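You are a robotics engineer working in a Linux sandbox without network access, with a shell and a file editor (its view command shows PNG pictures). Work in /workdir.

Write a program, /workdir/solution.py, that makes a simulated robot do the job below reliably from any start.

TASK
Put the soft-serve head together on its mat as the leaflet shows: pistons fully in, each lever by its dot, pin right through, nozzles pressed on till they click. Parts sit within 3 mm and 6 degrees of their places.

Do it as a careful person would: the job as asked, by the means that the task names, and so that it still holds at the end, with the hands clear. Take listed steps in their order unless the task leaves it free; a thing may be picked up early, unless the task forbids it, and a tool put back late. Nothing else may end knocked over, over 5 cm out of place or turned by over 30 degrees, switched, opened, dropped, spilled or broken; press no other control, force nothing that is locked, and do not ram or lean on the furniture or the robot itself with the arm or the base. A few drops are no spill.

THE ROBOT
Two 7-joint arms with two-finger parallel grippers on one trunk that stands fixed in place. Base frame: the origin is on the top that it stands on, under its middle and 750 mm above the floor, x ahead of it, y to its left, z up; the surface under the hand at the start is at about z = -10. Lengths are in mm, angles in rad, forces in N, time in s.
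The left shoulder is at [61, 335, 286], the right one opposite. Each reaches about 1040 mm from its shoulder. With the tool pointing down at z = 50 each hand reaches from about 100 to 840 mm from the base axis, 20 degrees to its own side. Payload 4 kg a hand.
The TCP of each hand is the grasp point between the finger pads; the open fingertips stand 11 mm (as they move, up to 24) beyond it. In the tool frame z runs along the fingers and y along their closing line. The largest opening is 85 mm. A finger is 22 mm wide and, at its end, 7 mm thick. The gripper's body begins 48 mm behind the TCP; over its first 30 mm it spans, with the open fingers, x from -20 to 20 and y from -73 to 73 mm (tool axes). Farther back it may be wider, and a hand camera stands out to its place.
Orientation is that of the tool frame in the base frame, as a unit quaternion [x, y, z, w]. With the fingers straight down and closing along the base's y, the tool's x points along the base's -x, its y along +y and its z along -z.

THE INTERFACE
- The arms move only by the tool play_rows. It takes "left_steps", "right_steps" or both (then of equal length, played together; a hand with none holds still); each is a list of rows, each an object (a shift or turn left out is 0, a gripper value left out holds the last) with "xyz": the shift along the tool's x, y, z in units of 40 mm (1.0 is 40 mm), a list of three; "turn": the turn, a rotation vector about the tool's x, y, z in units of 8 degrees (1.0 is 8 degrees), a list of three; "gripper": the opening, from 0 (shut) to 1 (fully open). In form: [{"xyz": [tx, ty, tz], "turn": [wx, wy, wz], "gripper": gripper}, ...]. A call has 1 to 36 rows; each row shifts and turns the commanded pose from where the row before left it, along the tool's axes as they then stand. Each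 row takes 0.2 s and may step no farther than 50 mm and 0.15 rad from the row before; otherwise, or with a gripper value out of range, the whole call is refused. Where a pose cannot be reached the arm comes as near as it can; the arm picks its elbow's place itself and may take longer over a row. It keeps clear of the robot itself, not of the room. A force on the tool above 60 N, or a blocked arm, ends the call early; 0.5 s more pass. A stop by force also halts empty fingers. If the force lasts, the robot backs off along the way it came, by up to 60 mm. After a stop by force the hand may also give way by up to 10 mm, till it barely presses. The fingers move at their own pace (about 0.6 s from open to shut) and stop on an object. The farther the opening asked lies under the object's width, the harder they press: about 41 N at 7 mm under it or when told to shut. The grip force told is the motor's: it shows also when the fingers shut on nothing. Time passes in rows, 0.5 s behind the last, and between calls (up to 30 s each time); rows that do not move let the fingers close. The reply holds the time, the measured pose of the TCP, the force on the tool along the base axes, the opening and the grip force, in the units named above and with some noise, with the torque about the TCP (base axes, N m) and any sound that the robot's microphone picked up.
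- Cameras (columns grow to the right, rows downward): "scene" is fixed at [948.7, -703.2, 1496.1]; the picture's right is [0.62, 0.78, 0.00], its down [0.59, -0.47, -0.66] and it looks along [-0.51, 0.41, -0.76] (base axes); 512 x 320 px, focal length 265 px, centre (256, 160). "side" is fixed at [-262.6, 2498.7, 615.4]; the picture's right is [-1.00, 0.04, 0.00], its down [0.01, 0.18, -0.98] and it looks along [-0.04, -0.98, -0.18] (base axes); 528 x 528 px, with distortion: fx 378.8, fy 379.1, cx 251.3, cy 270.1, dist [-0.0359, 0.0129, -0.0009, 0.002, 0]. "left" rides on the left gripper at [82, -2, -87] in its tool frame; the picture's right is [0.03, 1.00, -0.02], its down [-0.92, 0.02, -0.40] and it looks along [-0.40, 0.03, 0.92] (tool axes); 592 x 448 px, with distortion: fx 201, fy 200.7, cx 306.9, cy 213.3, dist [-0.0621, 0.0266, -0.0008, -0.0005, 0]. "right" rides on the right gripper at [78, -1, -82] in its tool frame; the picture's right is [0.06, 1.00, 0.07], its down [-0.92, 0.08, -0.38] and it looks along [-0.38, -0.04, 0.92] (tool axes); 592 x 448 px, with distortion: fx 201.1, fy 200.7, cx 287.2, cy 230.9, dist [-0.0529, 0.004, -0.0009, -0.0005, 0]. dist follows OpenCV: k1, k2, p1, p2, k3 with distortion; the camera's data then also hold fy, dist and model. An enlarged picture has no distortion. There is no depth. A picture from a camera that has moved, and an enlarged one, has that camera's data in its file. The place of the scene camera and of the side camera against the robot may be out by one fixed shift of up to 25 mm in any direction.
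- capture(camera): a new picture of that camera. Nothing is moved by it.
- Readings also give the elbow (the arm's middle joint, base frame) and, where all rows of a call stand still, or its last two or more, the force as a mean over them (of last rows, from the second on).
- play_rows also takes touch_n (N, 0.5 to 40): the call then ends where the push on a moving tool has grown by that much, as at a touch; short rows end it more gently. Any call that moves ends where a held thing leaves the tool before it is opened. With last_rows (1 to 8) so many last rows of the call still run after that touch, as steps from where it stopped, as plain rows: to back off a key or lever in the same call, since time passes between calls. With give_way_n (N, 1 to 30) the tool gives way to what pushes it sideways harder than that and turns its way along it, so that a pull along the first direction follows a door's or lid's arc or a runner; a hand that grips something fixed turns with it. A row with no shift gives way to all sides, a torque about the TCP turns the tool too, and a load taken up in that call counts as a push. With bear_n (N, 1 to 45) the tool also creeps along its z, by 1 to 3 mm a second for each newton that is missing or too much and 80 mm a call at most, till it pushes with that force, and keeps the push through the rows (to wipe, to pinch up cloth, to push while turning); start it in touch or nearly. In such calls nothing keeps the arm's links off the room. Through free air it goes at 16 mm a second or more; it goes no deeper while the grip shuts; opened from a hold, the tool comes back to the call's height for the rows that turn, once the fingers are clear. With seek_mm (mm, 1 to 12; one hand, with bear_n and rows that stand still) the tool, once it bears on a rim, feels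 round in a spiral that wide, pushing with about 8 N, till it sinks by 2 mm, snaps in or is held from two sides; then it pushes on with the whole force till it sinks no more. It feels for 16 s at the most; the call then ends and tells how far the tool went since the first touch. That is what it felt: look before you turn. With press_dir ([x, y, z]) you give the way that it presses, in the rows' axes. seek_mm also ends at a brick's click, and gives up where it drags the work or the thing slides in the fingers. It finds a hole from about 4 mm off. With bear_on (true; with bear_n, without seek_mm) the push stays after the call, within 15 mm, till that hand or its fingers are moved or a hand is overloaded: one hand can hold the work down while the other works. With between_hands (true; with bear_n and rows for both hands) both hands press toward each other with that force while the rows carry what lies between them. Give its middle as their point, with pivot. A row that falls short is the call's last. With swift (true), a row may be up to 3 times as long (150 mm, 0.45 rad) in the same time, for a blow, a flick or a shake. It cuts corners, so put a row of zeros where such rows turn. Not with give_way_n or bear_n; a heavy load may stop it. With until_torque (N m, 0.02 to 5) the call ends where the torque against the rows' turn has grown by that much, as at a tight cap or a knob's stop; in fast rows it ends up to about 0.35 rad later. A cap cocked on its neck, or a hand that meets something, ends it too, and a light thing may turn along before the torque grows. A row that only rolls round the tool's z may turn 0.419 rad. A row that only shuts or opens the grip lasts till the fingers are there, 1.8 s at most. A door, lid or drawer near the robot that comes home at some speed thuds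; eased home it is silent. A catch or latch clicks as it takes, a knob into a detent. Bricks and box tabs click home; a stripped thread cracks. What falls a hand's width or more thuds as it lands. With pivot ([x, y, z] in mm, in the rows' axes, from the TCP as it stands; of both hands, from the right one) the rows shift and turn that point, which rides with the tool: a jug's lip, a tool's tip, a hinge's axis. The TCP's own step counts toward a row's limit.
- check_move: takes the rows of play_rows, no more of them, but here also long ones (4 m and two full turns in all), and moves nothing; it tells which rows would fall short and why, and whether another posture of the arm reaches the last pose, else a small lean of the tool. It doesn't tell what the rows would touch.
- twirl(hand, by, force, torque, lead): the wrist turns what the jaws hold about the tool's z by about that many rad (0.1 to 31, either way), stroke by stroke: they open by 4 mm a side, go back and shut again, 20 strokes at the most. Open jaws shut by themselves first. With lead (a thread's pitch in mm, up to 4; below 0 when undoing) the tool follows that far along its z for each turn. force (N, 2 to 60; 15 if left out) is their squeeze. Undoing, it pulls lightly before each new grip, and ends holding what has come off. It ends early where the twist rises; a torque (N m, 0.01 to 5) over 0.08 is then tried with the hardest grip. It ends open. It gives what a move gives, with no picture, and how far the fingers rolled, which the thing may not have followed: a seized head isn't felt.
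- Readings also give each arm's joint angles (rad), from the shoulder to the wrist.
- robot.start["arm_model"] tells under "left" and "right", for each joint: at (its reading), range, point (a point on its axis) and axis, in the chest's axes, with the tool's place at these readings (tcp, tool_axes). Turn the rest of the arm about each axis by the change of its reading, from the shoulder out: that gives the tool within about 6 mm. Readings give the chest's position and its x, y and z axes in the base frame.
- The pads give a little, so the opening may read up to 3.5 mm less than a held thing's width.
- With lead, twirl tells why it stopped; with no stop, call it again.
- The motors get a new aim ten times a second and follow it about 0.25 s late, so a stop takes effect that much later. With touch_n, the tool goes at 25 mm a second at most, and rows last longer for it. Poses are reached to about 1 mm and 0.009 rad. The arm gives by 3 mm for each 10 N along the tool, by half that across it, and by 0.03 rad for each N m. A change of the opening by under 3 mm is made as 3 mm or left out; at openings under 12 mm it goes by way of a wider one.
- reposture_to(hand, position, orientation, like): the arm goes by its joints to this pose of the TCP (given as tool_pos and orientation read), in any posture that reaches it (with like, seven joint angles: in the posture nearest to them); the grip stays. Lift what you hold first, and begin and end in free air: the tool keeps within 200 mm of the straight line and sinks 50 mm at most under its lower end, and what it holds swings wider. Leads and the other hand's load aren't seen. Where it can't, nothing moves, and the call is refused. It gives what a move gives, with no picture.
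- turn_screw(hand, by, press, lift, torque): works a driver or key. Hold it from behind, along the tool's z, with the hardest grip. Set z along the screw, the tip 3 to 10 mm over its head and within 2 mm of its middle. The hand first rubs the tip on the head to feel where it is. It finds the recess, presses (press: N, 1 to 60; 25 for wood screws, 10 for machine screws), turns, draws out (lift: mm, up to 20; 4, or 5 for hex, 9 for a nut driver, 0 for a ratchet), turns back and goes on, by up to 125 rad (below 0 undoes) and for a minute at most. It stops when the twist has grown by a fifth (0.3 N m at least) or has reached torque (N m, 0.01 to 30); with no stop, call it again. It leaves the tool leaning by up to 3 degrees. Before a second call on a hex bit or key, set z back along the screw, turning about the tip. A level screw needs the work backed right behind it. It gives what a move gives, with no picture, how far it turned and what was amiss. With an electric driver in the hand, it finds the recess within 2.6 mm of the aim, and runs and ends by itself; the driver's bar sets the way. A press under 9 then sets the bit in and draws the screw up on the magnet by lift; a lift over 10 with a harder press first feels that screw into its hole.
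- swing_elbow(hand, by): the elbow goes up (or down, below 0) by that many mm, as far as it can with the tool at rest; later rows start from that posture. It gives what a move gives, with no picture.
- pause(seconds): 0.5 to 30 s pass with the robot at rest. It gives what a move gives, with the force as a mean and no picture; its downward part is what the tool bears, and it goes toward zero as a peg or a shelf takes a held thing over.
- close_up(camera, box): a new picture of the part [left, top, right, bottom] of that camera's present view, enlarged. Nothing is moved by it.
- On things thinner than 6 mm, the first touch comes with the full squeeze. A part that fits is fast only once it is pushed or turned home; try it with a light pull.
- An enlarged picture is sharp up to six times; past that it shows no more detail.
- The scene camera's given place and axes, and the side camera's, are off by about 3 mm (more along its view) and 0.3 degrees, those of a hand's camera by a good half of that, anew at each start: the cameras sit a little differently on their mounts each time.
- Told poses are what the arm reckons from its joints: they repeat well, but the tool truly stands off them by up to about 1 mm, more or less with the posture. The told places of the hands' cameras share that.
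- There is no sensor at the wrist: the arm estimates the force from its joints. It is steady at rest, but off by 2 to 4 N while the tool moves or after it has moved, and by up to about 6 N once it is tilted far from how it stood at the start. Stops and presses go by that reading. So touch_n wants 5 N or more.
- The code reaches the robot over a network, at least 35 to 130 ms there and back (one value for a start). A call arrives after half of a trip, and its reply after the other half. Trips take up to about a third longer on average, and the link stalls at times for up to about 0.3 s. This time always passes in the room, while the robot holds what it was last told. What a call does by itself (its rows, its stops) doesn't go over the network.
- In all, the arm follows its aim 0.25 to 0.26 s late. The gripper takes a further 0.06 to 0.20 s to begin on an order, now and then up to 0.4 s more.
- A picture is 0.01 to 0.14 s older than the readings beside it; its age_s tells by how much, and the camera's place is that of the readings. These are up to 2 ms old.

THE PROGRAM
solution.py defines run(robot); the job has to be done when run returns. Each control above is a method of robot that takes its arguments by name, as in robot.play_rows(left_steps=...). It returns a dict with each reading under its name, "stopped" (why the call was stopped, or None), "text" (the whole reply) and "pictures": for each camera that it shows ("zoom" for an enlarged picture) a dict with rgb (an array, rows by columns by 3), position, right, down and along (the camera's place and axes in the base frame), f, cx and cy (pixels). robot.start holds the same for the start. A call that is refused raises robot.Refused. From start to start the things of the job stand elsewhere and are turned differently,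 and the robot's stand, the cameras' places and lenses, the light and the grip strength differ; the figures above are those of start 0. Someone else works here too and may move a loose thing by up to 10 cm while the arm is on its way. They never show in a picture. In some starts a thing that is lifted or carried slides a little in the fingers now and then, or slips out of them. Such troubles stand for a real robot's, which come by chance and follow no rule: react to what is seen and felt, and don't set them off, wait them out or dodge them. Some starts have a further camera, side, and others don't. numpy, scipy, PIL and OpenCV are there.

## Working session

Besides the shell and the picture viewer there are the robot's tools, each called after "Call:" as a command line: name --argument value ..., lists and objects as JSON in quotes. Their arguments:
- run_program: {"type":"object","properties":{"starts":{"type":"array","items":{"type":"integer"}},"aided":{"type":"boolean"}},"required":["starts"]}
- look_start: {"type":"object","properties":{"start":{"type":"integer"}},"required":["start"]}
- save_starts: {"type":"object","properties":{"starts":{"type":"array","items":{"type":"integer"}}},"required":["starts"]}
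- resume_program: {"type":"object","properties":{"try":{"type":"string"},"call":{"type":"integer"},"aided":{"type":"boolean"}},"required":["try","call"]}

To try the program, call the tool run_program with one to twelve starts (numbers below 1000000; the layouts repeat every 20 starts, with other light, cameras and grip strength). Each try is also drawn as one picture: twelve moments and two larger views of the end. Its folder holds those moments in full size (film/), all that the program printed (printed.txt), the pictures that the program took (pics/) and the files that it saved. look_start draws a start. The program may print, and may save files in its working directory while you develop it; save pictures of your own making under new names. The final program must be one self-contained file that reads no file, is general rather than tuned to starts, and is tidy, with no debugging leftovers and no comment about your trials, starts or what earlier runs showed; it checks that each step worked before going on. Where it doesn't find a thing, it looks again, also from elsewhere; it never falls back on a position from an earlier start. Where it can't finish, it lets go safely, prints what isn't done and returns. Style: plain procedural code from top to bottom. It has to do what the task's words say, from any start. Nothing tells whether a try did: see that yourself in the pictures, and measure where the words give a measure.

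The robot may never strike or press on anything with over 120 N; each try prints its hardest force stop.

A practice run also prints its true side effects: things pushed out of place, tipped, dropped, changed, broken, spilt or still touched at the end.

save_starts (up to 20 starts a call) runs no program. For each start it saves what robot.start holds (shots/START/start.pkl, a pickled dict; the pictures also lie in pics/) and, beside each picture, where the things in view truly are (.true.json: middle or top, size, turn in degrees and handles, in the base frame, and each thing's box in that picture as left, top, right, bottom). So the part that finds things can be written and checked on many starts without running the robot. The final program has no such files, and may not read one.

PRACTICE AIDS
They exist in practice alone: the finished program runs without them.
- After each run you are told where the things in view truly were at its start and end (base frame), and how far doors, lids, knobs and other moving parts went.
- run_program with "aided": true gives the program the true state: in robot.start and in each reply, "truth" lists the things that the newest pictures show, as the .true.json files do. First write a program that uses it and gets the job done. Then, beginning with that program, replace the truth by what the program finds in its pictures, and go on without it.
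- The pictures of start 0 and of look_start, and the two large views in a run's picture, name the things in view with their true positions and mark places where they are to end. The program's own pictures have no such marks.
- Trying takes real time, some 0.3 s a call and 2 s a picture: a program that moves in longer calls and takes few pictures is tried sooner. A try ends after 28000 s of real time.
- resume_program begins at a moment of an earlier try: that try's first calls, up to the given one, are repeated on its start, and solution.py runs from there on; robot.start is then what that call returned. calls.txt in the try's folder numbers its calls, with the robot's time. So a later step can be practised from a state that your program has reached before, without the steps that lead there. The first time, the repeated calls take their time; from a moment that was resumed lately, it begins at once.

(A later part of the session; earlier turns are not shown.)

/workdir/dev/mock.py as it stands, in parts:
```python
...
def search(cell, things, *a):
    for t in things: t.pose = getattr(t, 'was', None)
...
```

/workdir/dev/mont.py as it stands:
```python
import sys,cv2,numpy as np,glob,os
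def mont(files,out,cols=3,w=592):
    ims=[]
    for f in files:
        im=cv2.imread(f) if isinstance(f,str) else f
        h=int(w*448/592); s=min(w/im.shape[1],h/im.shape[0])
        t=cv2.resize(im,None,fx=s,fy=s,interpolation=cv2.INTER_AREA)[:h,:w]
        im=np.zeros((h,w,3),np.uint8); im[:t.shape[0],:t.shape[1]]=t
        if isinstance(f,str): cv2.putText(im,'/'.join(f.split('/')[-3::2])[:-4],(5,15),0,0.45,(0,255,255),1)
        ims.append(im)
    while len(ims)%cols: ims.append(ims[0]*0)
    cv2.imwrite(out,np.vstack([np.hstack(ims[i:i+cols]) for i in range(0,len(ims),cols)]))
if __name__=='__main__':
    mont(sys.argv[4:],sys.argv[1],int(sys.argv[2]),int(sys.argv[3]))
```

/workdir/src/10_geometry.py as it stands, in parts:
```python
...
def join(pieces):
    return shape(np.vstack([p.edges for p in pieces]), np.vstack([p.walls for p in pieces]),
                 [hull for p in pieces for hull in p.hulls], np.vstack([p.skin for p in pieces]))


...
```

```bash
cd /workdir; grep -v recognise runs/016_start36/log.txt | cut -c1-230 | head -90
```

```text
  17.2 #10 c2 .  find_level  block [view view] -> True
  17.2 #10 c2 .  find_level  leaflet [view view] -> True
  40.1 #21 c21  block <[592.9 159.8  -3.5] z[-0. -0.  1.] x[ 0.99 -0.11  0.  ]> 163.0 0.72 err[ 0.24 -0.09 -0.25] {'left': array([-1.52, -1.49,  1.86, -0.  , -0.  , -0.  ]), 'right': array([ 2.03, -0.15, -0.98, -0.  ,  0.  ,  0.  
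  40.1 #21 c21  search  list5 [654.2  444.79  -3.49] 
  61.1 #23 c21 .  find_level  piston board [view] -> True
  65.8 #31 c22 .  find_level  piston board [view view] -> True
  84.1 #37 c32 .  find_level  piston board [view view view] -> True
  84.1 #39 c37  search  list9 [ 591.21 -131.78   -3.49] 
  92.1 #41 c38 .  find_level  lever board [view] -> True
  96.9 #53 c39 .  find_level  lever board [view view] -> True
  96.9 #61 c61  fit_part  piston 
  96.9 #61 c61 .  pick_up  piston 
  96.9 #61 c62 . .  best_pick  piston -> {hand=left tool=<[22.5  0.  92.4] z[-0.97  0.   -0.26] x[ 0.26  0.   -0.97]> width=21.60 opening=37.60}
 124.8 #64 c62 . .  follow piston True 0.77 [64] 9 moved [ 1.08 -0.29 -0.57] 0.0deg err[ 0.31 -0.27  0.06] seat[-21.08   2.97 307.34] tilt[31.41  0.06]
 128.4 #67 c62 . . .  glide left 25 10 True off [-0.27  0.5  -0.54] F [-0.51  0.95  2.  ] oth [-1.34  3.07  2.1 ] [552.2 425.5  38.9]
 129.6 #68 c62 . .  close_on  left piston -> True
 129.6 #68 c62 . .  grab left 21.3
 130.9 #69 c62 .  pick_up -> left
 130.9 #70 c62 .  follow piston True 0.73 [70] 1 moved [-0.93 -0.29 -0.08] 1.7deg err[-0.03  0.34 -0.22] 
 130.9 #70 c62 .  insert  left piston {roll=<[0. 0. 0.] z[0. 0. 1.] x[-0. -1.  0.]> short=0.00} 
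 144.9 #73 c62 . .  follow block True 0.65 [73] 9 moved [-1.31  0.43 -0.06] 0.1deg err[-1.07  0.34 -0.31] 
 144.9 #73 c62 . .  follow piston True 0.68 [73] 1 moved [0.18 0.29 0.09] 0.2deg err[-0.72  0.39  0.07] 
 144.9 #73 c62 . .  brace  right piston [<[557.5 302.7  68. ] z[-0.04 -0.26 -0.97] x[-0.13 -0.96  0.26]> <[549.4 228.4  43. ] z[-0.04 -0.26 -0.97] x[-0.13 -0.96  0.26]> <[551.2 241.1  91.3] z[-0.04 -0.26 -0.97] x[-0.13 -0.96  0.26
 144.9 #73 c62 . . .  best_push  right <[535.7 119.2  20. ] z[-0.11 -0.99 -0.  ] x[-0. -0.  1.]> -> <[533.6 100.6  39.1] z[ 0.04  0.34 -0.94] x[-0.1  -0.93 -0.34]>
 151.3 #76 c63 . . .  follow block True 0.79 [76] 9 moved [ 1.39 -0.17 -0.79] 0.2deg err[ 0.32  0.16 -1.1 ] 
 153.9 #78 c63 . .  aim  [left] piston {roll=<[0. 0. 0.] z[0. 0. 1.] x[-0. -1.  0.]> short=0.00} 
 153.9 #79 c63 . . .  follow block True 0.66 [79] 9 moved [-1.43  0.07  0.63] 0.2deg err[-1.1   0.23 -0.47] 
 153.9 #79 c63 . . .  follow piston True 0.69 [79] 1 moved [-0.04 -0.    0.05] 0.0deg err[-0.86  0.49 -0.08] 
 155.5 #81 c63 . . .  follow block True 0.68 [81] 9 moved [0.05 0.15 0.25] 0.0deg err[-1.05  0.38 -0.22] 
 155.5 #81 c63 . . .  follow piston True 0.70 [81] 1 moved [-0.27 -0.21 -0.24] 0.1deg err[-0.64  1.28 -0.62] seat[-0.89  0.62 68.1 ] tilt[-0.04  0.13]
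 157.2 #84 c63 . . .  TEXT play_rows stopped in row 8 (left hand): the force on the tool changed by as much as was asked; the commanded pose now lies on the row's line, as far along as th
 159.6 #84 c63 . .  glide left 16 9 False off [-0.34  6.26  0.27] F [ 1.1   1.83 -0.5 ] oth [-0.21  1.89  0.5 ] seat[-0.32  0.04 52.2 ] tilt[-0.04 -0.19]
 159.6 #84 c63 . .  press  left [-0.11 -0.99 -0.  ] 15 54.20 [-0.7  0.3 -1.3] 
 160.4 #85 c63 . . .  glide left 16 True off [0.1  2.14 0.1 ] F [-0.35  4.89  0.3 ] oth [-0.61  1.84  0.7 ] seat[-0.26  0.06 52.14] tilt[-0.02 -0.27]
 161.1 #86 c63 . . .  glide left 16 True off [0.21 3.78 0.3 ] F [-0.56  6.78  0.5 ] oth [-0.71  1.83  0.7 ] seat[-0.23  0.27 52.16] tilt[ 0.04 -0.52]
 161.9 #87 c63 . . .  glide left 16 True off [-0.02  4.55  0.6 ] F [-1.21  8.12  0.3 ] oth [-0.4   0.86  1.  ] seat[-0.51  0.1  51.57] tilt[ 0.05 -0.6 ]
 162.6 #88 c63 . . .  glide left 16 True off [-0.02  5.64  0.6 ] F [-1.09  8.83  0.2 ] oth [-0.13  0.29  0.9 ] seat[-0.5   0.1  51.47] tilt[ 0.05 -0.6 ]
 163.4 #89 c63 . . .  glide left 16 True off [0.16 6.02 0.4 ] F [-2.02  9.94  1.8 ] oth [ 0.02 -0.2   1.1 ] seat[-0.32  0.3  50.78] tilt[ 0.05 -0.6 ]
 164.1 #90 c63 . . .  glide left 16 True off [0.01 6.5  0.6 ] F [-2.14 10.13  2.  ] oth [-0.03 -0.61  1.1 ] seat[-0.42  0.23 50.3 ] tilt[ 0.04 -0.68]
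 164.8 #91 c63 . . .  glide left 16 True off [0.38 6.03 0.5 ] F [-1.76  9.46  1.4 ] oth [-0.29 -1.04  1.9 ] seat[-0.05  0.33 48.83] tilt[ 0.04 -0.68]
 165.6 #92 c63 . . .  glide left 16 True off [0.33 6.52 0.4 ] F [-1.99  9.74  0.4 ] oth [ 0.   -0.91  1.3 ] seat[-0.14  0.3  48.29] tilt[ 0.05 -0.6 ]
 166.3 #93 c63 . . .  glide left 16 True off [-0.03  6.18  0.3 ] F [-1.33 10.11 -0.  ] oth [ 0.1  -0.89  1.2 ] seat[-0.36  0.41 46.94] tilt[-0.03 -0.61]
 167.1 #94 c63 . . .  glide left 16 True off [-0.19  5.95 -0.1 ] F [-1.42 10.   -0.  ] oth [ 0.1  -0.89  1.1 ] seat[-0.36  0.67 45.68] tilt[-0.12 -0.52]
 167.8 #95 c63 . . .  glide left 16 True off [0.06 6.47 0.3 ] F [-1.44 10.2   0.2 ] oth [ 0.11 -0.99  1.2 ] seat[-0.41  0.4  45.24] tilt[ 0.05 -0.6 ]
 168.6 #96 c63 . . .  glide left 16 True off [-0.03  6.46  0.4 ] F [-0.71  9.98 -0.3 ] oth [ 0.12 -1.09  1.3 ] seat[-0.31  0.45 44.26] tilt[-0.04 -0.69]
 169.3 #97 c63 . . .  glide left 16 True off [0.02 6.06 0.2 ] F [-1.5   9.79  1.  ] oth [ 0.13 -1.19  1.3 ] seat[-0.39  0.37 42.79] tilt[ 0.04 -0.52]
 170.0 #98 c63 . . .  glide left 16 True off [-0.14  5.83  0.1 ] F [-1.04  9.34 -0.6 ] oth [ 0.14 -1.29  1.4 ] seat[-0.3   0.47 41.56] tilt[-0.12 -0.52]
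 170.8 #99 c63 . . .  glide left 16 True off [-0.29  6.31  0.  ] F [-0.57  9.6  -0.6 ] oth [ 0.04 -1.3   1.3 ] seat[-0.44  0.57 41.04] tilt[-0.12 -0.52]
 171.5 #100 c63 . . .  glide left 16 True off [-0.05  6.03  0.3 ] F [-1.2   9.83 -0.1 ] oth [ 0.14 -1.29  1.3 ] seat[-0.32  0.55 39.83] tilt[-0.04 -0.69]
 172.3 #101 c63 . . .  glide left 16 True off [-0.1   6.52  0.  ] F [-0.9   9.86  1.2 ] oth [ 0.25 -1.38  1.3 ] seat[-0.24  0.57 39.25] tilt[-0.12 -0.52]
 173.0 #102 c63 . . .  glide left 16 True off [-0.22  6.8   0.1 ] F [-1.98 10.54  0.5 ] oth [ 0.28 -1.58  1.4 ] seat[-0.17  0.6  38.57] tilt[-0.27 -0.6 ]
 173.7 #103 c63 . . .  glide left 16 True off [-0.13  7.01  0.3 ] F [-2.06 10.34  0.3 ] oth [ 0.18 -1.59  1.4 ] seat[-0.33  0.4  37.77] tilt[-0.11 -0.6 ]
 174.5 #104 c63 . . .  glide left 16 True off [-0.1   6.81 -0.1 ] F [-1.45 10.3   1.6 ] oth [ 0.18 -1.59  1.3 ] seat[ 0.01  0.67 36.53] tilt[-0.28 -0.52]
 175.2 #105 c63 . . .  glide left 16 True off [-0.2   6.89  0.2 ] F [-1.48 10.5   0.6 ] oth [ 0.29 -1.68  1.3 ] seat[-0.14  0.5  35.65] tilt[-0.27 -0.6 ]
 176.0 #106 c63 . . .  glide left 16 True off [-0.26  6.57 -0.3 ] F [-0.74 11.09  1.2 ] oth [ 0.19 -1.69  1.3 ] seat[-0.14  0.87 34.3 ] tilt[-0.28 -0.52]
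 176.7 #107 c63 . . .  glide left 16 True off [-0.33  6.36  0.1 ] F [-1.03 11.05  1.4 ] oth [ 0.1 -1.8  1.7] seat[-0.46  0.47 33.09] tilt[-0.12 -0.52]
 177.5 #108 c63 . . .  glide left 16 True off [-0.27  6.86  0.  ] F [-2.33 11.81  2.1 ] oth [ 0.21 -1.89  1.4 ] seat[-0.15  0.57 32.59] tilt[-0.28 -0.52]
 178.2 #109 c63 . . .  glide left 16 True off [-0.34  5.74  0.1 ] F [-0.58 10.6   0.6 ] oth [ 0.31 -1.88  1.5 ] seat[-0.17  0.61 30.51] tilt[-0.29 -0.6 ]
 178.9 #110 c63 . . .  glide left 16 True off [-0.32  6.54  0.  ] F [-1.08 11.45  1.7 ] oth [ 0.31 -1.88  1.4 ] seat[-0.14  0.45 30.24] tilt[-0.29 -0.44]
 179.7 #111 c63 . . .  glide left 16 True off [-0.4   6.43 -0.1 ] F [-0.59 11.61  1.5 ] oth [ 0.31 -1.88  1.4 ] seat[-0.14  0.69 29.16] tilt[-0.36 -0.53]
 180.4 #112 c63 . . .  glide left 16 True off [-0.6  6.5 -0.3] F [-0.59 11.61  1.7 ] oth [ 0.41 -1.87  1.4 ] seat[-0.22  0.87 28.23] tilt[-0.44 -0.52]
 181.2 #113 c63 . . .  glide left 16 True off [-0.56  7.1  -0.2 ] F [-0.54 12.01  1.6 ] oth [ 0.31 -1.88  1.4 ] seat[-0.04  0.79 27.84] tilt[-0.52 -0.53]
 181.9 #114 c63 . . .  glide left 16 True off [-0.48  7.41 -0.3 ] F [-0.55 12.11  1.5 ] oth [ 0.23 -2.09  1.5 ] seat[ 0.04  0.89 27.14] tilt[-0.52 -0.53]
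 182.7 #115 c63 . . .  glide left 16 True off [-0.29  7.52 -0.1 ] F [-1.84 12.88  1.6 ] oth [ 0.24 -2.19  1.6 ] seat[ 0.23  0.69 26.26] tilt[-0.52 -0.53]
 183.4 #116 c63 . . .  glide left 16 True off [-0.3   7.72 -0.5 ] F [-1.96 13.06  1.6 ] oth [ 0.24 -2.19  1.5 ] seat[ 0.18  0.95 25.42] tilt[-0.51 -0.45]
 184.1 #117 c63 . . .  glide left 16 True off [-0.27  6.61 -0.1 ] F [-0.33 11.94  0.2 ] oth [ 0.14 -2.2   1.5 ] seat[ 0.37  0.93 23.41] tilt[-0.6  -0.68]
 184.9 #118 c63 . . .  glide left 16 True off [-0.35  7.4  -0.2 ] F [-0.7 12.6  1.3] oth [ 0.24 -2.19  1.5 ] seat[ 0.35  0.91 23.16] tilt[-0.61 -0.6 ]
 185.6 #119 c63 . . .  glide left 16 True off [-0.5   7.98 -0.5 ] F [-1.65 13.    1.4 ] oth [ 0.07 -2.41  1.6 ] seat[ 0.28  1.09 22.71] tilt[-0.68 -0.53]
 186.4 #120 c63 . . .  glide left 16 True off [-0.55  6.66 -0.3 ] F [-1.01 12.67 -0.3 ] oth [ 0.17 -2.4   1.5 ] seat[ 0.33  1.16 20.47] tilt[-0.7 -0.7]
 187.1 #121 c63 . . .  glide left 16 True off [-0.53  7.46 -0.5 ] F [-1.4  13.43  0.8 ] oth [ 0.08 -2.51  1.6 ] seat[ 0.47  1.08 20.2 ] tilt[-0.78 -0.53]
 187.8 #122 c63 . . .  glide left 16 True off [-0.37  6.97 -0.5 ] F [-1.17 13.15  1.  ] oth [ 0.08 -2.51  1.6 ] seat[ 0.64  1.08 18.7 ] tilt[-0.78 -0.53]
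 188.6 #123 c63 . . .  glide left 16 True off [-0.36  7.87 -0.5 ] F [-1.06 13.06  0.8 ] oth [ 0.07 -2.41  1.6 ] seat[ 0.6   1.2  18.64] tilt[-0.77 -0.6 ]
 189.3 #124 c63 . . .  glide left 16 True off [-0.22  6.67 -0.3 ] F [-0.21 12.66 -0.3 ] oth [-0.03 -2.42  1.6 ] seat[ 0.67  1.16 16.48] tilt[-0.7 -0.7]
 190.1 #125 c63 . . .  glide left 16 True off [-0.17  7.28 -0.5 ] F [-0.36 13.14  0.9 ] oth [-0.03 -2.42  1.6 ] seat[ 0.72  1.1  16.01] tilt[-0.71 -0.54]
 190.8 #126 c63 . . .  glide left 16 True off [-0.31  6.75 -0.6 ] F [ 0.18 12.8   0.8 ] oth [ 0.09 -2.61  1.6 ] seat[ 0.76  1.06 14.45] tilt[-0.79 -0.45]
 191.6 #127 c63 . . .  glide left 16 True off [-0.21  5.95 -0.9 ] F [-0.1  12.57  1.1 ] oth [ 0.09 -2.61  1.7 ] seat[ 0.86  1.36 12.65] tilt[-0.79 -0.45]
 192.3 #128 c63 . . .  glide left 16 True off [ 0.08  6.18 -0.7 ] F [-0.8  12.59  0.2 ] oth [ 0.09 -2.61  1.6 ] seat[ 0.88  1.55 11.98] tilt[-0.68 -0.69]
 193.0 #129 c63 . . .  glide left 16 True off [-0.17  6.65 -0.7 ] F [-1.12 12.75  1.  ] oth [ 0.09 -2.61  1.7 ] seat[ 0.86  1.28 11.38] tilt[-0.78 -0.53]
 193.8 #130 c63 . . .  glide left 16 True off [-0.02  5.35 -0.7 ] F [ 0.15 11.29 -0.6 ] oth [-0.01 -2.62  1.7 ] seat[0.89 1.56 9.16] tilt[-0.7 -0.7]
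 194.5 #131 c63 . . .  glide left 16 True off [ 0.    6.15 -0.9 ] F [-0.56 12.21  0.7 ] oth [ 0.   -2.72  1.7 ] seat[1.03 1.48 8.89] tilt[-0.78 -0.53]
 195.3 #132 c63 . . .  glide left 16 True off [-0.31  5.41 -1.  ] F [-0.54 12.01  1.3 ] oth [ 0.   -2.72  1.7 ] seat[0.73 1.58 7.14] tilt[-0.78 -0.53]
 196.0 #133 c63 . . .  glide left 16 True off [-0.31  6.41 -1.  ] F [-0.43 11.93  1.1 ] oth [-0.01 -2.62  1.8 ] seat[0.73 1.58 7.14] tilt[-0.78 -0.53]
 196.8 #134 c63 . . .  glide left 16 True off [-0.09  5.42 -0.8 ] F [-0.34 11.13 -0.6 ] oth [ 0.   -2.72  1.8 ] seat[1.08 1.66 5.23] tilt[-0.86 -0.7 ]
 197.5 #135 c63 . . .  glide left 16 True off [-0.07  6.22 -0.9 ] F [-1.   11.66  0.6 ] oth [ 0.   -2.72  1.8 ] seat[1.1  1.5  4.96] tilt[-0.87 -0.54]
 198.3 #136 c63 . . .  glide left 16 True off [ 0.13  5.43 -1.1 ] F [-0.91 11.77  0.9 ] oth [-0.1  -2.73  1.8 ] seat[1.36 1.57 3.14] tilt[-0.88 -0.46]
 199.0 #137 c63 . . .  glide left 16 True off [ 0.12  5.63 -1.3 ] F [ 0.11 11.58  0.2 ] oth [ 0.1  -2.71  1.8 ] seat[1.35 1.77 2.33] tilt[-0.88 -0.46]
 199.7 #138 c63 . . .  glide left 16 True off [-0.14  5.29 -1.1 ] F [-0.2  11.65  0.2 ] oth [-0.09 -2.83  1.8 ] seat[1.09 1.57 1.  ] tilt[-0.88 -0.46]
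 200.5 #139 c63 . . .  glide left 16 True off [ 0.06  5.41 -1.1 ] F [-0.11 11.76  0.6 ] oth [ 0.01 -2.82  1.9 ] seat[1.29 1.57 0.11] tilt[-0.88 -0.46]
 201.2 #140 c63 . . .  glide left 16 True off [ 0.03  5.7  -1.4 ] F [ 0.08 11.88  0.5 ] oth [ 0.02 -2.92  1.8 ] seat[ 1.27  1.87 -0.59] tilt[-0.88 -0.46]
 202.0 #141 c63 . . .  glide left 16 True off [-0.04  5.49 -1.3 ] F [-0.17 11.45  0.7 ] oth [ 0.01 -2.82  1.8 ] seat[ 1.2   2.03 -1.74] tilt[-0.88 -0.62]
```

```bash
cd /workdir && grep -v recognise runs/016_start36/log.txt | cut -c1-200 | sed -n '93,112p'; ls runs/016_start36/*.jpg | tail -8; python dev/mont.py v/a.jpg 2 592 runs/016_start36/o0076.jpg runs/016_start36/o0081.jpg $(ls runs/016_start36/pics/*zoom*.png | tail -2)
```

```text
 203.4 #144 c63 . .  follow block True 0.81 [144] 9 moved [ 0.62 -3.05 -0.31] 1.6deg err[-0.43  0.33 -0.54] 
 203.4 #144 c63 . .  follow piston True 0.35 [144] 1 moved [0.01 0.34 0.19] 0.4deg err[-0.94  1.05 -0.23] seat[-0.73  1.43  2.97] tilt[ 1.18 -0.5 ]
 203.4 #144 c64 . .  follow piston True 0.30 [144] 715 moved [-0.58  0.7  -3.89] 2.8deg err[-1.52  1.75 -4.12] seat[-1.77  7.57  3.71] tilt[ 1.69 -3.3 ]
 207.7 #145 c64 . .  glide left 30 False off [-1.96 -6.05 -2.65] F [-1.37 -4.03 -3.5 ] oth [-0.1  2.4  0.3] seat[-3.5   2.18 62.64] tilt[0.97 0.29]
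 207.7 #145 c64 . .  aim  [left] piston {roll=<[0. 0. 0.] z[0. 0. 1.] x[-0. -1.  0.]> short=0.00} 
 207.7 #146 c65 . . .  follow block False 0.06 [146] 9 moved [0. 0. 0.] 0.0deg err[ -2.43 -56.67  -0.54] 
 207.7 #146 c66 . . .  follow block False 0.17 [146] 255 moved [18.51 17.93  0.  ] 5.0deg err[ -2.43 -56.67  -0.54] 
 207.7 #146 c66 . . .  LOSE the block is no longer where it stood
 207.7 #146 c66  withdraw  
 212.0 #148 c66  fit_part  piston 
 212.0 #148 c66 .  find_again  block 
 212.0 #148 c66 . .  search  [block] [591.57 151.33  29.46] 
 218.4 #151 c66 . . .  find_level  block [view] -> True
 218.4 #151 c66 . .  search  [block] [720 160   0] [[-80 66 320] [100 68 320]] 
 218.4 #151 c66 . .  search  [block] [420 160   0] [[-80 66 320] [100 68 320]] 
 218.4 #151 c66 . .  search  [block] [ 720 -160    0] [[-80 66 320] [100 68 320]] 
 218.4 #151 c66 . .  search  [block] [720 480   0] [[-80 66 320] [100 68 320]] 
 218.4 #151 c66 . .  search  [block] [ 420 -160    0] [[-80 66 320] [100 68 320]] 
 218.4 #151 c66 . .  search  [block] [420 480   0] [[-80 66 320] [100 68 320]] 
 218.4 #151 c66 . .  search  [block] [ 720 -480    0] [[-80 66 320] [100 68 320]] 
runs/016_start36/o0070.jpg
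runs/016_start36/o0073.jpg
runs/016_start36/o0076.jpg
runs/016_start36/o0079.jpg
runs/016_start36/o0081.jpg
runs/016_start36/o0144.jpg
runs/016_start36/o0146.jpg
runs/016_start36/o0152.jpg
```

View /workdir/v/a.jpg

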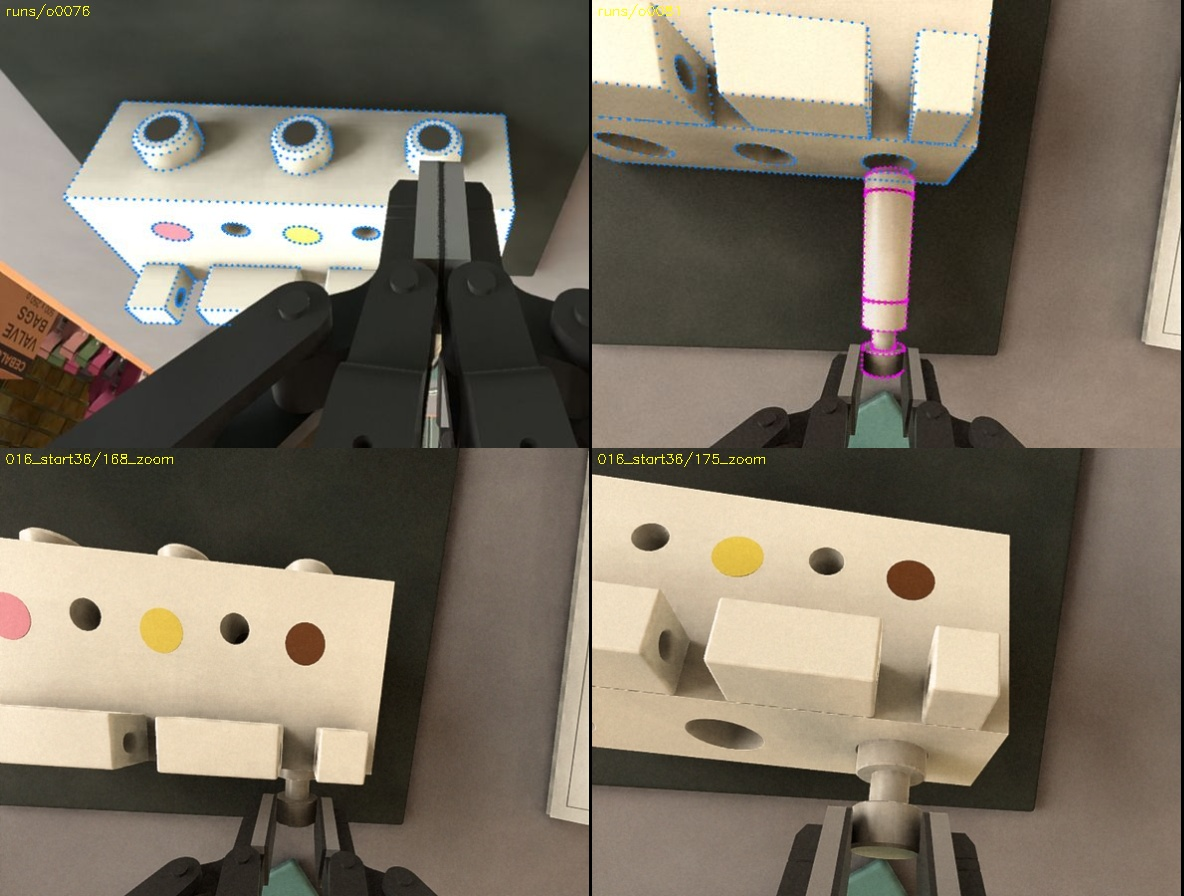

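```bash
cd /workdir && grep -v recognise runs/016_start25/log.txt | cut -c1-170 | sed 's/ c[0-9]* / /' | awk 'NR>9' | grep -v "glide left 16 True" | head -150 | cut -c1-150 | grep -v "best_push\|brace  \|aim  \|insert  " | head -120
```

```text
  96.8 #56  fit_part  piston 
  96.8 #56 .  pick_up  piston 
  96.8 #56 . .  best_pick  piston -> {hand=left tool=<[15.3  0.  88.2] z[-1.  0. -0.] x[ 0.  0. -1.]> width=22.04 opening=38.04}
 128.4 #59 . .  follow piston True 0.78 [59] 9 moved [-0.28 -0.45 -0.18] 0.1deg err[-0.79 -0.13  1.55] 
 131.9 #62 . . .  glide left 25 10 True off [ 0.14 -0.35 -0.5 ] F [ 0.37  0.45 -0.1 ] oth [0.02 0.1  0.2 ] [583.9 195.5  40.4]
 133.1 #63 . .  close_on  left piston -> True
 133.1 #63 . .  grab left 22.0
 134.5 #64 .  pick_up -> left
 134.5 #65 .  follow piston True 0.73 [65] 1 moved [ 0.68 -0.44  0.09] 1.3deg err[-1.01  0.21  1.33] 
 137.7 #67 . .  follow block True 0.63 [67] 9 moved [-0.16 -0.92  0.49] 0.1deg err[-0.57 -0.41  1.3 ] 
 137.7 #67 . .  follow piston True 0.72 [67] 1 moved [ 0.36 -0.27  0.73] 0.5deg err[-0.92 -0.19  2.43] 
 143.1 #70 . . .  follow block True 0.73 [70] 9 moved [ 0.5   1.2  -0.53] 0.0deg err[-0.07  0.79  0.78] 
 145.8 #73 . . .  follow block True 0.63 [73] 9 moved [-0.53 -1.18  0.38] 0.0deg err[-0.6  -0.39  1.15] 
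 145.8 #73 . . .  follow piston True 0.69 [73] 1 moved [-0.17 -0.02 -0.07] 0.0deg err[-0.79  0.08  2.45] 
 147.4 #75 . . .  follow block True 0.68 [75] 9 moved [-0.07 -0.07  0.05] 0.1deg err[-0.68 -0.46  1.2 ] 
 147.4 #75 . . .  follow piston True 0.72 [75] 1 moved [-0.26  0.22 -0.31] 0.1deg err[-0.96 -0.22  2.09] seat[-0.07  0.08 70.58] tilt[-0.03  0.21]
 149.2 #78 . . .  TEXT play_rows stopped in row 6 (left hand): the force on the tool changed by as much as was asked; the commanded pose now lies on t
 150.9 #78 . .  glide left 16 9 False off [-0.01 15.25  0.1 ] F [ 1.03  1.36 -0.7 ] oth [ 1.5  -0.75 -1.6 ] seat[ 0.07 -0.42 61.95] tilt[-0.03  0.21]
 150.9 #78 . .  press  left [ 0.16 -0.99 -0.  ] 15 63.95 [1.4 0.  0.9] 
 157.9 #87 . . .  glide left 25 True off [-0.19  6.94  0.1 ] F [-0.04 12.46  2.8 ] oth [ 1.86 -2.93 -1.7 ] seat[ 0.29  0.4  60.92] tilt[-0.35 -0.39]
 158.7 #88 . . .  glide left 25 True off [-0.19  5.13 -0.  ] F [0.63 9.01 1.8 ] oth [ 1.88 -2.83 -1.6 ] seat[ 0.31  0.36 60.9 ] tilt[-0.35 -0.3 ]
 159.4 #89 . . .  glide left 25 True off [-0.19  3.81 -0.1 ] F [1.01 7.64 1.3 ] oth [ 1.79 -2.72 -1.7 ] seat[ 0.31  0.46 60.9 ] tilt[-0.35 -0.3 ]
 160.2 #90 . . .  glide left 25 True off [-0.19  2.68 -0.2 ] F [1.26 5.98 0.9 ] oth [ 1.78 -2.82 -1.7 ] seat[ 0.31  0.56 60.9 ] tilt[-0.35 -0.3 ]
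 160.2 #91 . .  follow block True 0.65 [91] 9 moved [ 0.03 -0.85  0.11] 0.6deg err[-0.64 -0.31  1.32] 
 160.2 #91 . .  follow piston True 0.71 [91] 1 moved [-0.16 -0.25  0.7 ] 0.9deg err[-0.48 -0.01  1.72] seat[ 0.39 -0.7  62.1 ] tilt[0.58 0.52]
 160.2 #91 . .  let_go  left 34.00 
 164.5 #96 . .  follow block True 0.66 [96] 9 moved [0.11 0.38 0.14] 0.2deg err[-0.54  0.07  1.46] 
 164.5 #96 . .  follow piston True 0.71 [96] 45 moved [-4.02 28.67  0.31] 0.8deg err[-0.22  0.38  1.9 ] seat[ 0.33 -0.74 61.94] tilt[0.56 0.52]
 164.5 #96 .  press_home  piston 
 170.3 #101 . . .  follow block True 0.75 [101] 9 moved [ 0.48  1.38 -0.54] 0.2deg err[-0.06  1.45  0.92] 
 173.0 #104 . .  follow block True 0.65 [104] 9 moved [-0.81 -1.33  0.22] 0.1deg err[-0.87  0.12  1.14] 
 174.7 #106 . . .  TEXT play_rows stopped in row 6 (left hand): the force on the tool changed by as much as was asked; the commanded pose now lies on 
 176.4 #106 . .  glide left 16 9 False off [ 0.53 16.45 -0.04] F [ 0.45  0.84 -0.4 ] oth [ 0.31 -1.78 -0.6 ] [500.1  11.2  50.6]
 176.4 #106 . .  press  left [ 0.17 -0.99 -0.  ] 46 63.94 [ 0.8  1.5 -0.5] 
 199.7 #134 . . .  glide left 25 True off [ 0.53 12.47  0.9 ] F [-1.42 20.42  6.4 ] oth [-0.79 -6.46 -0.5 ] [500.6 -53.9  51.5]
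 200.5 #135 . . .  glide left 25 True off [0.43 9.76 0.8 ] F [-0.87 17.69  5.3 ] oth [-0.79 -6.46 -0.6 ] [500.5 -53.9  51.4]
 201.2 #136 . . .  glide left 25 True off [0.46 7.62 0.7 ] F [-0.32 13.74  3.8 ] oth [-0.59 -6.49 -0.5 ] [500.5 -53.7  51.3]
 202.0 #137 . . .  glide left 25 True off [0.38 5.97 0.7 ] F [ 0.76 10.52  2.6 ] oth [-0.7  -6.57 -0.3 ] [500.5 -53.6  51.3]
 202.8 #138 . . .  glide left 25 True off [0.28 4.67 0.7 ] F [1.28 8.81 2.  ] oth [-0.69 -6.48 -0.5 ] [500.4 -53.6  51.3]
 203.6 #139 . . .  glide left 25 True off [0.2  3.72 0.7 ] F [1.54 7.35 1.5 ] oth [-0.6  -6.59 -0.5 ] [500.3 -53.4  51.3]
 207.4 #144 . .  follow block True 0.79 [144] 9 moved [-0.65 -2.51  0.26] 0.5deg err[-0.52  0.61  1.4 ] 
 207.4 #144 . .  follow piston True 0.54 [144] 45 moved [  5.52 -32.09  -0.56] 1.0deg err[-1.07  0.63  0.97] seat[ 0.15 -0.17  0.44] tilt[-0.37  0.89]
 207.4 #144  fit_part  piston 
 207.4 #144 .  pick_up  piston 
 207.4 #144 . .  best_pick  piston -> {hand=left tool=<[23.3  0.  88.2] z[-1.  0. -0.] x[ 0.  0. -1.]> width=22.04 opening=38.04}
 217.7 #147 . .  follow piston True 0.79 [147] 9 moved [ 0.64 -0.13 -0.37] 0.1deg err[0.08 0.65 1.39] 
 221.1 #150 . . .  glide left 25 10 True off [-0.37  0.16 -0.32] F [-0.3  -0.56  1.4 ] oth [1.07 0.32 0.4 ] [485.3 143.7  48.2]
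 222.3 #151 . .  close_on  left piston -> True
 222.3 #151 . .  grab left 20.8
 223.7 #152 .  pick_up -> left
 223.7 #153 .  follow piston True 0.74 [153] 1 moved [-0.    0.41  0.03] 0.1deg err[0.11 0.92 1.47] 
 227.9 #154 . .  stand_aside  right -> True
 236.9 #157 . .  follow block True 0.63 [157] 9 moved [ 0.13 -0.51  0.2 ] 0.0deg err[-0.39  0.11  1.61] 
 236.9 #157 . .  follow piston True 0.72 [157] 1 moved [-0.08  0.3   0.44] 0.2deg err[-0.85 -0.65  1.76] 
 241.2 #160 . . .  follow block True 0.74 [160] 9 moved [ 0.38  1.48 -0.6 ] 0.1deg err[-0.01  1.58  1.  ] 
 243.9 #163 . . .  follow block True 0.65 [163] 9 moved [-0.32 -1.44  0.49] 0.1deg err[-0.33  0.14  1.5 ] 
 243.9 #163 . . .  follow piston True 0.73 [163] 1 moved [0.09 0.01 0.02] 0.1deg err[-0.86 -0.53  1.78] 
 245.5 #165 . . .  follow block True 0.62 [165] 9 moved [-0.05  0.17  0.25] 0.0deg err[-0.38  0.31  1.74] 
 245.5 #165 . . .  follow piston True 0.74 [165] 1 moved [0.08 0.44 0.52] 0.2deg err[-0.62 -0.56  1.54] seat[ 0.12  0.46 70.5 ] tilt[-0.01 -0.15]
 249.4 #168 . .  glide left 16 9 True off [-0.27  0.18 -0.03] F [ 1.33  1.19 -0.8 ] oth [ 1.16 -0.31 -1.2 ] seat[-0.26  0.28 47.  ] tilt[-0.01 -0.16]
 249.4 #169 . .  follow block True 0.70 [169] 9 moved [-0.   -0.22  0.06] 0.0deg err[-0.38  0.09  1.8 ] 
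 251.8 #170 . .  glide left 16 9 True off [-0.06  0.67 -0.33] F [ 1.   -0.68 -0.7 ] oth [ 1.26 -0.33 -1.2 ] seat[-0.01  0.64 24.33] tilt[-0.02 -0.16]
 251.8 #171 . .  follow block True 0.75 [171] 9 moved [-0.12  0.06 -0.07] 0.0deg err[-0.5   0.16  1.73] 
 254.2 #172 . .  glide left 16 9 True off [ 0.    0.37 -0.23] F [-1.15  1.52 -0.4 ] oth [ 1.15 -0.41 -1.3 ] seat[0.2  0.58 0.6 ] tilt[-0.04 -0.23]
 254.2 #172 . .  press  left [ 0.17 -0.98 -0.  ] 15 2.60 [ 0.4  0.7 -1.3] 
 258.9 #178 . . .  glide left 25 True off [ 0.31  6.64 -0.03] F [-1.1   8.72  2.2 ] oth [ 1.34 -0.44 -1.3 ] seat[0.7  0.89 0.17] tilt[-0.2  -0.57]
 259.6 #179 . . .  glide left 25 True off [ 0.31  5.48 -0.03] F [-0.63  7.32  1.6 ] oth [ 1.25 -0.42 -1.3 ] seat[0.73 1.01 0.21] tilt[-0.2  -0.65]
 259.6 #180 . .  follow block True 0.74 [180] 9 moved [ 0.2  -0.14 -0.11] 0.1deg err[-0.3   0.02  1.62] 
 259.6 #180 . .  follow piston False 0.14 [180] 1 moved [0. 0. 0.] 0.0deg err[0.01 0.15 1.39] seat[0.54 0.9  0.38] tilt[-0.13 -0.65]
 259.6 #180 . .  follow piston True 0.45 [180] 715 moved [ -0.51   7.95 -18.93] 35.5deg err[ -0.5    8.09 -17.54] 
 259.6 #181 . . .  TEXT play_rows stopped in row 13 (left hand): the held thing left the tool; the commanded pose is now the measured one
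 263.9 #181 . . .  LOSE the piston slipped out of the fingers
 263.9 #181  withdraw  
 265.5 #182  fit_part  piston 
 265.5 #182 .  look_over  [piston] 
 271.9 #186 . .  follow block True 0.68 [185] 9 moved [-0.71  1.4  -0.66] 0.0deg err[-1.02  1.41  0.96] 
 271.9 #186 . .  follow piston True 0.68 [185, 186] 45 moved [-1.28  7.3  -1.54] 3.3deg err[-1.11  0.89  0.55] seat[ 0.04 -1.18 40.49] tilt[-0.03  3.3
 271.9 #186 .  press_home  piston 
 280.1 #191 . . .  follow block True 0.83 [191] 9 moved [ 1.1  -0.05 -0.11] 0.1deg err[0.09 1.36 0.85] 
 282.9 #194 . .  follow block True 0.63 [194] 9 moved [-0.67 -0.91  0.5 ] 0.1deg err[-0.58  0.45  1.35] 
 284.5 #196 . . .  TEXT play_rows stopped in row 5 (left hand): the force on the tool changed by as much as was asked; the commanded pose now lies on 
 286.1 #196 . .  glide left 16 9 False off [-0.39 17.26  0.1 ] F [-0.3   2.29  0.6 ] oth [ 0.32 -0.46 -0.1 ] [547.6 -17.7  46.8]
 286.1 #196 . .  press  left [ 0.18 -0.98 -0.  ] 46 42.49 [0.8 0.1 0.8] 
 291.5 #203 . . .  glide left 16 False off [ 3.59 13.15 -0.2 ] F [ 0.62 20.    2.9 ] oth [-2.01 -7.87  0.1 ] [551.2 -25.6  46.6]
 305.0 #219 . . .  glide left 25 True off [ 2.53 10.89  0.4 ] F [-0.72 36.39  7.4 ] oth [  0.55 -21.43   0.9 ] [550.1 -43.   47.2]
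 306.0 #220 . . .  glide left 25 True off [2.25 5.84 0.  ] F [ 0.17 29.43  5.5 ] oth [  0.35 -21.39   1.2 ] [549.8 -42.8  46.8]
 306.8 #221 . . .  glide left 25 True off [ 1.55  1.75 -0.2 ] F [ 2.06 23.5   3.2 ] oth [  0.48 -21.21   1.3 ] [549.1 -42.7  46.6]
 307.6 #222 . . .  glide left 25 True off [ 1.18 -1.44 -0.4 ] F [ 2.99 18.46  1.1 ] oth [  0.4 -21.1   1.4] [548.8 -42.5  46.4]
 308.3 #223 . . .  glide left 25 True off [ 0.97 -3.54 -0.6 ] F [ 3.5  15.63  0.4 ] oth [  2.51 -20.66   2.2 ] [548.6 -42.   46.2]
 309.1 #224 . . .  glide left 25 True off [-0.58 -4.19 -1.  ] F [ 2.69 13.94  0.6 ] oth [  3.57 -19.84   1.9 ] [547.  -40.4  45.8]
 309.9 #225 . . .  glide left 25 True off [-0.66 -6.07 -1.2 ] F [ 3.13 12.44  0.3 ] oth [  3.47 -19.82   2.1 ] [546.9 -40.3  45.6]
 310.6 #226 . . .  glide left 25 True off [-1.17 -6.14 -1.1 ] F [ 1.79 10.04  0.7 ] oth [  3.05 -18.22   2.1 ] [546.4 -38.6  45.7]
 311.4 #227 . . .  glide left 25 False off [-1.23 -7.36 -1.2 ] F [1.88 8.81 0.4 ] oth [  3.18 -18.04   2.2 ] [546.4 -38.3  45.6]
 312.4 #228 . . .  glide left 25 True off [-1.53 -1.77  0.1 ] F [ 1.01  5.1  -1.8 ] oth [  1.34 -10.7   -0.2 ] [546.1 -31.5  46.9]
 313.2 #229 . .  glide left 40 False off [-1.78 -4.57 -0.1 ] F [-0.16  1.96 -0.2 ] oth [ 1.72 -7.42 -0.8 ] [545.8 -28.3  46.7]
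 316.3 #233 . .  follow block True 0.68 [233] 9 moved [ 1.09 -6.65 -0.07] 1.5deg err[-0.5  -0.2   1.28] 
 316.3 #233 . .  follow piston True 0.68 [233] 45 moved [-0.69  3.92 -0.43] 1.6deg err[-0.43 -0.37  1.98] seat[-0.17 -0.82 37.  ] tilt[0.34 1.51]
 316.3 #233  fit_part  piston 
 316.3 #233 .  press_home  piston 
 320.0 #238 . . .  follow block True 0.81 [238] 9 moved [ 0.41  1.3  -0.24] 0.1deg err[-0.09  1.1   1.04] 
 322.7 #241 . .  follow block True 0.66 [241] 9 moved [-0.69 -1.04  0.32] 0.1deg err[-0.78  0.06  1.35] 
 324.3 #243 . . .  TEXT play_rows stopped in row 5 (left hand): the force on the tool changed by as much as was asked; the commanded pose now lies on 
 325.9 #243 . .  glide left 16 9 False off [-0.31 15.81  0.2 ] F [ 1.1   1.41 -0.  ] oth [-0.34 -1.16 -0.8 ] [543.8 -41.1  49.5]
 325.9 #243 . .  press  left [ 0.2  -0.98 -0.  ] 46 39.00 [ 0.5 -0.1 -0.8] 
 332.9 #252 . . .  glide left 16 False off [ 3.91 16.2   0.4 ] F [ 0.5 24.9  7. ] oth [-0.55 -9.69  0.7 ] [547.7 -51.9  49.9]
 339.6 #259 . . .  glide left 16 False off [ -3.02 -11.22   1.9 ] F [0.49 8.88 4.  ] oth [  1.4  -11.62  -0.4 ] [540.8 -88.7  51.4]
 340.7 #260 . . .  glide left 16 False off [-0.92 -4.47 -1.4 ] F [0.72 2.   0.9 ] oth [-0.09 -7.94 -0.5 ] [542.9 -85.   48.1]
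 346.1 #267 . . .  glide left 25 True off [ 0.23 10.11  0.2 ] F [-3.26 16.49  6.2 ] oth [ 0.83 -6.4  -0.5 ] [544.  -85.3  49.7]
 346.9 #268 . . .  glide left 25 True off [0.15 7.84 0.2 ] F [-2.84 13.04  5.4 ] oth [ 0.81 -6.5  -0.4 ] [544.  -85.2  49.7]
 347.7 #269 . . .  glide left 25 True off [0.17 6.05 0.1 ] F [-2.11 10.13  4.5 ] oth [ 0.81 -6.5  -0.4 ] [544.  -85.1  49.6]
 348.5 #270 . . .  glide left 25 True off [0.17 4.58 0.1 ] F [-1.73  8.52  4.1 ] oth [ 0.83 -6.4  -0.4 ] [544.  -85.1  49.6]
 349.3 #271 . . .  glide left 25 True off [0.12 3.55 0.  ] F [-0.97  5.71  2.9 ] oth [ 0.72 -6.48 -0.4 ] [543.9 -84.9  49.5]
 353.3 #276 . .  follow block True 0.78 [276] 9 moved [ 2.77 -5.95 -0.2 ] 0.8deg err[-1.01  0.11  1.15] 
 353.3 #276 . .  follow piston True 0.59 [276] 45 moved [  6.25 -32.45   0.08] 0.3deg err[-1.19 -0.28  1.36] seat[-0.14 -0.04 -0.05] tilt[ 0.29 -0.05]
 353.3 #276  fit_part  piston 
 353.3 #276 .  pick_up  piston 
 353.3 #276 . .  best_pick  piston -> {hand=left tool=<[20.2  0.  99.8] z[-0.87  0.   -0.5 ] x[ 0.5   0.   -0.87]> width=22.04 opening=38.04}
 365.6 #279 . .  follow piston True 0.75 [279] 9 moved [ 0.29 -0.52 -0.14] 0.1deg err[-0.45 -0.03  1.2 ] 
 369.1 #282 . . .  glide left 25 10 True off [ 0.51 -0.03 -0.25] F [-0.22 -1.18 -0.7 ] oth [ 1.33  0.56 -1.1 ] [615.1  62.4  44.9]
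 370.7 #283 . .  close_on  left piston -> True
```

```bash
cd /workdir && cat > dev/lg.py <<'E'
"""compact view of a log: lg.py run from to"""
import sys, re, glob
run = glob.glob(f'/workdir/runs/*{sys.argv[1]}')[0] if not sys.argv[1].startswith('/') else sys.argv[1]
a, b = (int(x) for x in (sys.argv[2:4] or (0, 99999))); skip = sys.argv[4] if len(sys.argv) > 4 else 'ZZZ'
acc = []
def nums(s): return [float(x) for x in re.findall(r'-?\d+\.?\d*', s)]
def flush():
    if acc: print('   ', ' '.join(acc)); acc.clear()
def r1(s): return re.sub(r'\s+', ' ', re.sub(r'-?\d+\.\d*', lambda m: f'{float(m[0]):.1f}'.replace('-0.0', '0').replace('.0', ''), s)).replace('[ ', '[').replace(' ]', ']')
for l in open(run + '/log.txt'):
    m = re.match(r'\s*([\d.]+) #(\d+) c\d+ [. ]*(.*)', l)
    if not m: continue
    t, n, s = float(m[1]), int(m[2]), m[3]
    if not a <= n <= b or re.search(skip, s): continue
    if s.startswith(('best_push', 'aim ', 'pick_up ->')) or 'changed by as much' in s: continue
    if s.startswith('glide'):
        g = re.match(r'glide (\w)\w+ (.*?) ?(True|False) off \[(.*?)\] F \[(.*?)\] oth \[(.*?)\] (.*)', s)
        off, F, O = nums(g[4]), nums(g[5]), nums(g[6]); k = max(range(3), key=lambda i: abs(F[i]))
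        p = nums(g[7]); pos = p[2] if 'seat' in g[7] else p[k]
        acc.append(f"{'' if g[3]=='True' else '!'}{pos:.1f}/{off[k]:.0f}/{'xyz'[k]}{F[k]:.0f}"); continue
    flush()
    if s.startswith('follow'):
        g = re.match(r'follow (.*?) (True|False) (\S+) (\[.*?\]) ?(\d*)(.*)', s); s = f"f {g[1]} {'' if g[2]=='True' else 'NO '}{g[3]} g{g[5]}" + r1(re.sub(r'moved \[.*?\] \S+deg' if g[5] != '1' else 'ZZ', '', g[6]))
    elif s.startswith(('insert', 'brace', 'search')): s = s[:30]
    else: s = r1(s)[:130]
    print(f'{t:.0f} #{n}', s)
flush()
E
python dev/lg.py 016_start25 106 134; python dev/lg.py 016_start25 196 267 'follow'; python dev/lg.py 016_start25 285 420 'follow block True'
```

```text
    !11.2/16/y1
176 #106 press left [0.2 -1 0] 46 63.9 [0.8 1.5 -0.5] 
    10.9/3/y6 10.7/6/y9 10.0/8/y12 7.7/9/y14 5.9/10/y17 4.1/11/y18 499.8/-0/x2 -11.7/1/y4 -14.2/2/y4 499.7/-0/x1 51.2/1/z-2 -25.0/-0/y2 -28.3/-0/y1 -30.8/0/y1 499.7/-0/x1 499.9/-0/x1 51.0/0/z-0 499.2/-1/x1 499.7/-0/x1 -49.8/-1/y1 500.0/-0/x1 -52.8/2/y5 -53.1/5/y9 -53.2/8/y14 -53.4/10/y17 -53.5/13/y21 -54.0/16/y25 -53.9/12/y20
    !-17.7/17/y2
286 #196 press left [0.2 -1 0] 46 42.5 [0.8 0.1 0.8] 
    -17.7/3/y6 -17.9/6/y10 -19.8/7/y11 -20.1/10/y16 -22.5/10/y16 -22.8/13/y20 !-25.6/13/y20 -32.1/10/y33 -33.1/11/y34 -34.1/12/y36 -35.0/13/y37 -35.5/14/y39 -35.8/15/y39 -40.3/11/y36 -40.5/13/y38 -40.8/14/y41 -41.3/14/y41 -41.6/15/y42 -42.0/15/y44 -42.2/16/y44 -42.6/17/y45 -42.9/18/y46 -43.0/11/y36 -42.8/6/y29 -42.7/2/y24 -42.5/-1/y18 -42.0/-4/y16 -40.4/-4/y14 -40.3/-6/y12 -38.6/-6/y10 !-38.3/-7/y9 -31.5/-2/y5 !-28.3/-5/y2
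316 #233 fit_part piston 
316 #233 press_home piston 
318 #235 brace  right piston [<[538.9  
    !-41.1/16/y1
326 #243 press left [0.2 -1 0] 46 39 [0.5 -0.1 -0.8] 
    -41.2/3/y5 -41.4/6/y10 -44.3/6/y10 -44.5/9/y13 -44.7/11/y17 -47.9/11/y19 -48.1/14/y23 -48.5/17/y27 !-51.9/16/y25 -62.2/9/y38 -62.4/10/y39 -62.7/11/y40 -63.0/12/y42 -63.2/12/y42 -63.5/13/y43 !-88.7/-11/y9 !-85.0/-4/y2 49.4/-0/z0 -84.9/2/y5 -85.1/4/y9 -85.1/7/y12 -85.3/10/y17 -85.5/13/y21 -85.3/10/y16
372 #285 f piston 0.72 g1 moved [0.4 0 -0.1] 0.4deg err[-0.7 -0.2 1.6] 
372 #285 insert  left piston {roll=<[0.
377 #286 stand_aside right -> True
385 #287 stand_aside left -> True
391 #289 f piston 0.66 g1 moved [-0.2 0.4 0.3] 0.6deg err[-0.7 0.8 1.3] 
391 #289 brace  right piston [<[590.9 1
400 #295 f piston 0.65 g1 moved [0.1 0 0.1] 0.3deg err[-0.6 0.7 1.2] 
402 #297 f piston 0.66 g1 moved [0.3 -0.2 0] 0.1deg err[-1.2 0.4 1.3] seat[0.4 0.1 70.9] tilt[-0.1 -0.2]
    47.1/-0/x2 22.9/0/x1 -0.2/0/y2
411 #304 press left [0.2 -1 0] 15 1.8 [0.6 1.1 1.5] 
    -0.3/2/y5 -0.3/4/y8 -0.3/5/y10 -1.0/6/y11 -1.2/6/y13 -1.3/5/y10 -1.2/3/y8 -1.2/2/y7
417 #313 f piston 0.40 g1 moved [-0.2 0.2 0.1] 0.6deg err[-0.7 0.2 1] seat[0.7 0.4 0.1] tilt[-0.6 0.1]
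417 #313 let_go left 34 
422 #318 f piston 0.68 g45 err[-0.8 0.6 1.6] seat[0 0.2 0.1] tilt[0.2 -0.4]
422 #318 fit_part nozzle 
422 #318 pick_up nozzle 
422 #318 best_pick nozzle -> {hand=right tool=<[14.8 0 13] z[-1 0 0] x[0 0 -1]> width=30.1 opening=46.1}
430 #321 f nozzle 0.62 g9 err[-0.8 -0.2 -0.7] 
    -328.1/0/y1
435 #325 close_on right nozzle -> True
435 #325 grab right 28.8
436 #327 f nozzle 0.53 g1 moved [-0.9 1.1 0] 1.5deg err[-0.6 -0.6 -1.3] 
436 #327 insert  right nozzle {roll=<[0
440 #329 f nozzle 0.54 g1 moved [0.2 0.5 0] 0.4deg err[0.5 -0.3 -1.5] 
440 #329 brace  left nozzle [<[ 528.1 -
452 #335 f nozzle 0.55 g1 moved [-0.2 0.1 0] 0.4deg err[0.5 -0.3 -0.5] 
454 #337 f nozzle 0.47 g1 moved [0.6 0.2 -0.2] 0.1deg err[1.2 -1 -1.4] seat[0 -0.3 16.2] tilt[0 0.2]
    7.0/-3/y-4
457 #341 f nozzle 0.52 g1 moved [0 -0.3 0.2] 0.5deg err[1.5 -0.4 -0.8] seat[0.3 -0.8 9] tilt[1.2 0.6]
457 #341 let_go right 40.8 
462 #346 f nozzle 0.33 g9 err[0.6 2.4 -0.1] seat[0.3 0.2 6.3] tilt[0 0.3]
462 #346 press_home nozzle 
465 #348 brace  left nozzle [<[ 532.  -
    -220.8/-5/y-6
476 #356 press right [-0.2 1 0] 50 8.3 [-1.4 -0.3 -0.2] 
    !-218.9/-6/y-6 -214.1/-5/y-15 -212.9/-6/y-17 -211.7/-8/y-19 -210.9/-10/y-22 -209.5/-12/y-24 -208.8/-14/y-27 -205.5/-14/y-27 -205.3/-17/y-31 -205.4/-12/y-26 -205.5/-9/y-21 -205.7/-6/y-17 -205.8/-4/y-14 -206.2/-2/y-12 -206.5/-1/y-9 -207.4/-0/y-8 -208.5/-0/y-10 -208.6/1/y-9 -209.1/2/y-8 -210.0/2/y-6 !500.4/0/x-1
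496 #381 f nozzle NO 0.14 g9 err[-1.3 -2 0] seat[0.3 0.2 6.3] tilt[0 0.3]
496 #381 look_over [nozzle] 
502 #386 f nozzle NO 0.18 g9 err[-2.1 -1.4 0.1] seat[0.3 0.2 6.3] tilt[0 0.3]
508 #390 f nozzle NO 0.21 g9 err[-2.6 -0.9 -0.3] seat[0.3 0.2 6.3] tilt[0 0.3]
515 #394 f nozzle NO 0.17 g9 err[-1.7 -2 0.5] seat[0.3 0.2 6.3] tilt[0 0.3]
515 #394 LOSE the nozzle is not in its seat
515 #394 fit_part nozzle 
515 #394 look_over [nozzle] 
519 #398 f nozzle NO 0.20 g
525 #402 f nozzle NO 0.20 g
532 #406 f nozzle NO 0.18 g
532 #406 find_again nozzle 
532 #406 search  [nozzle] [ 521.34 -106
544 #415 recognise nozzle 0.3 [412, 415] None 
544 #418 recognise nozzle 0.2 [410, 418] None 
```

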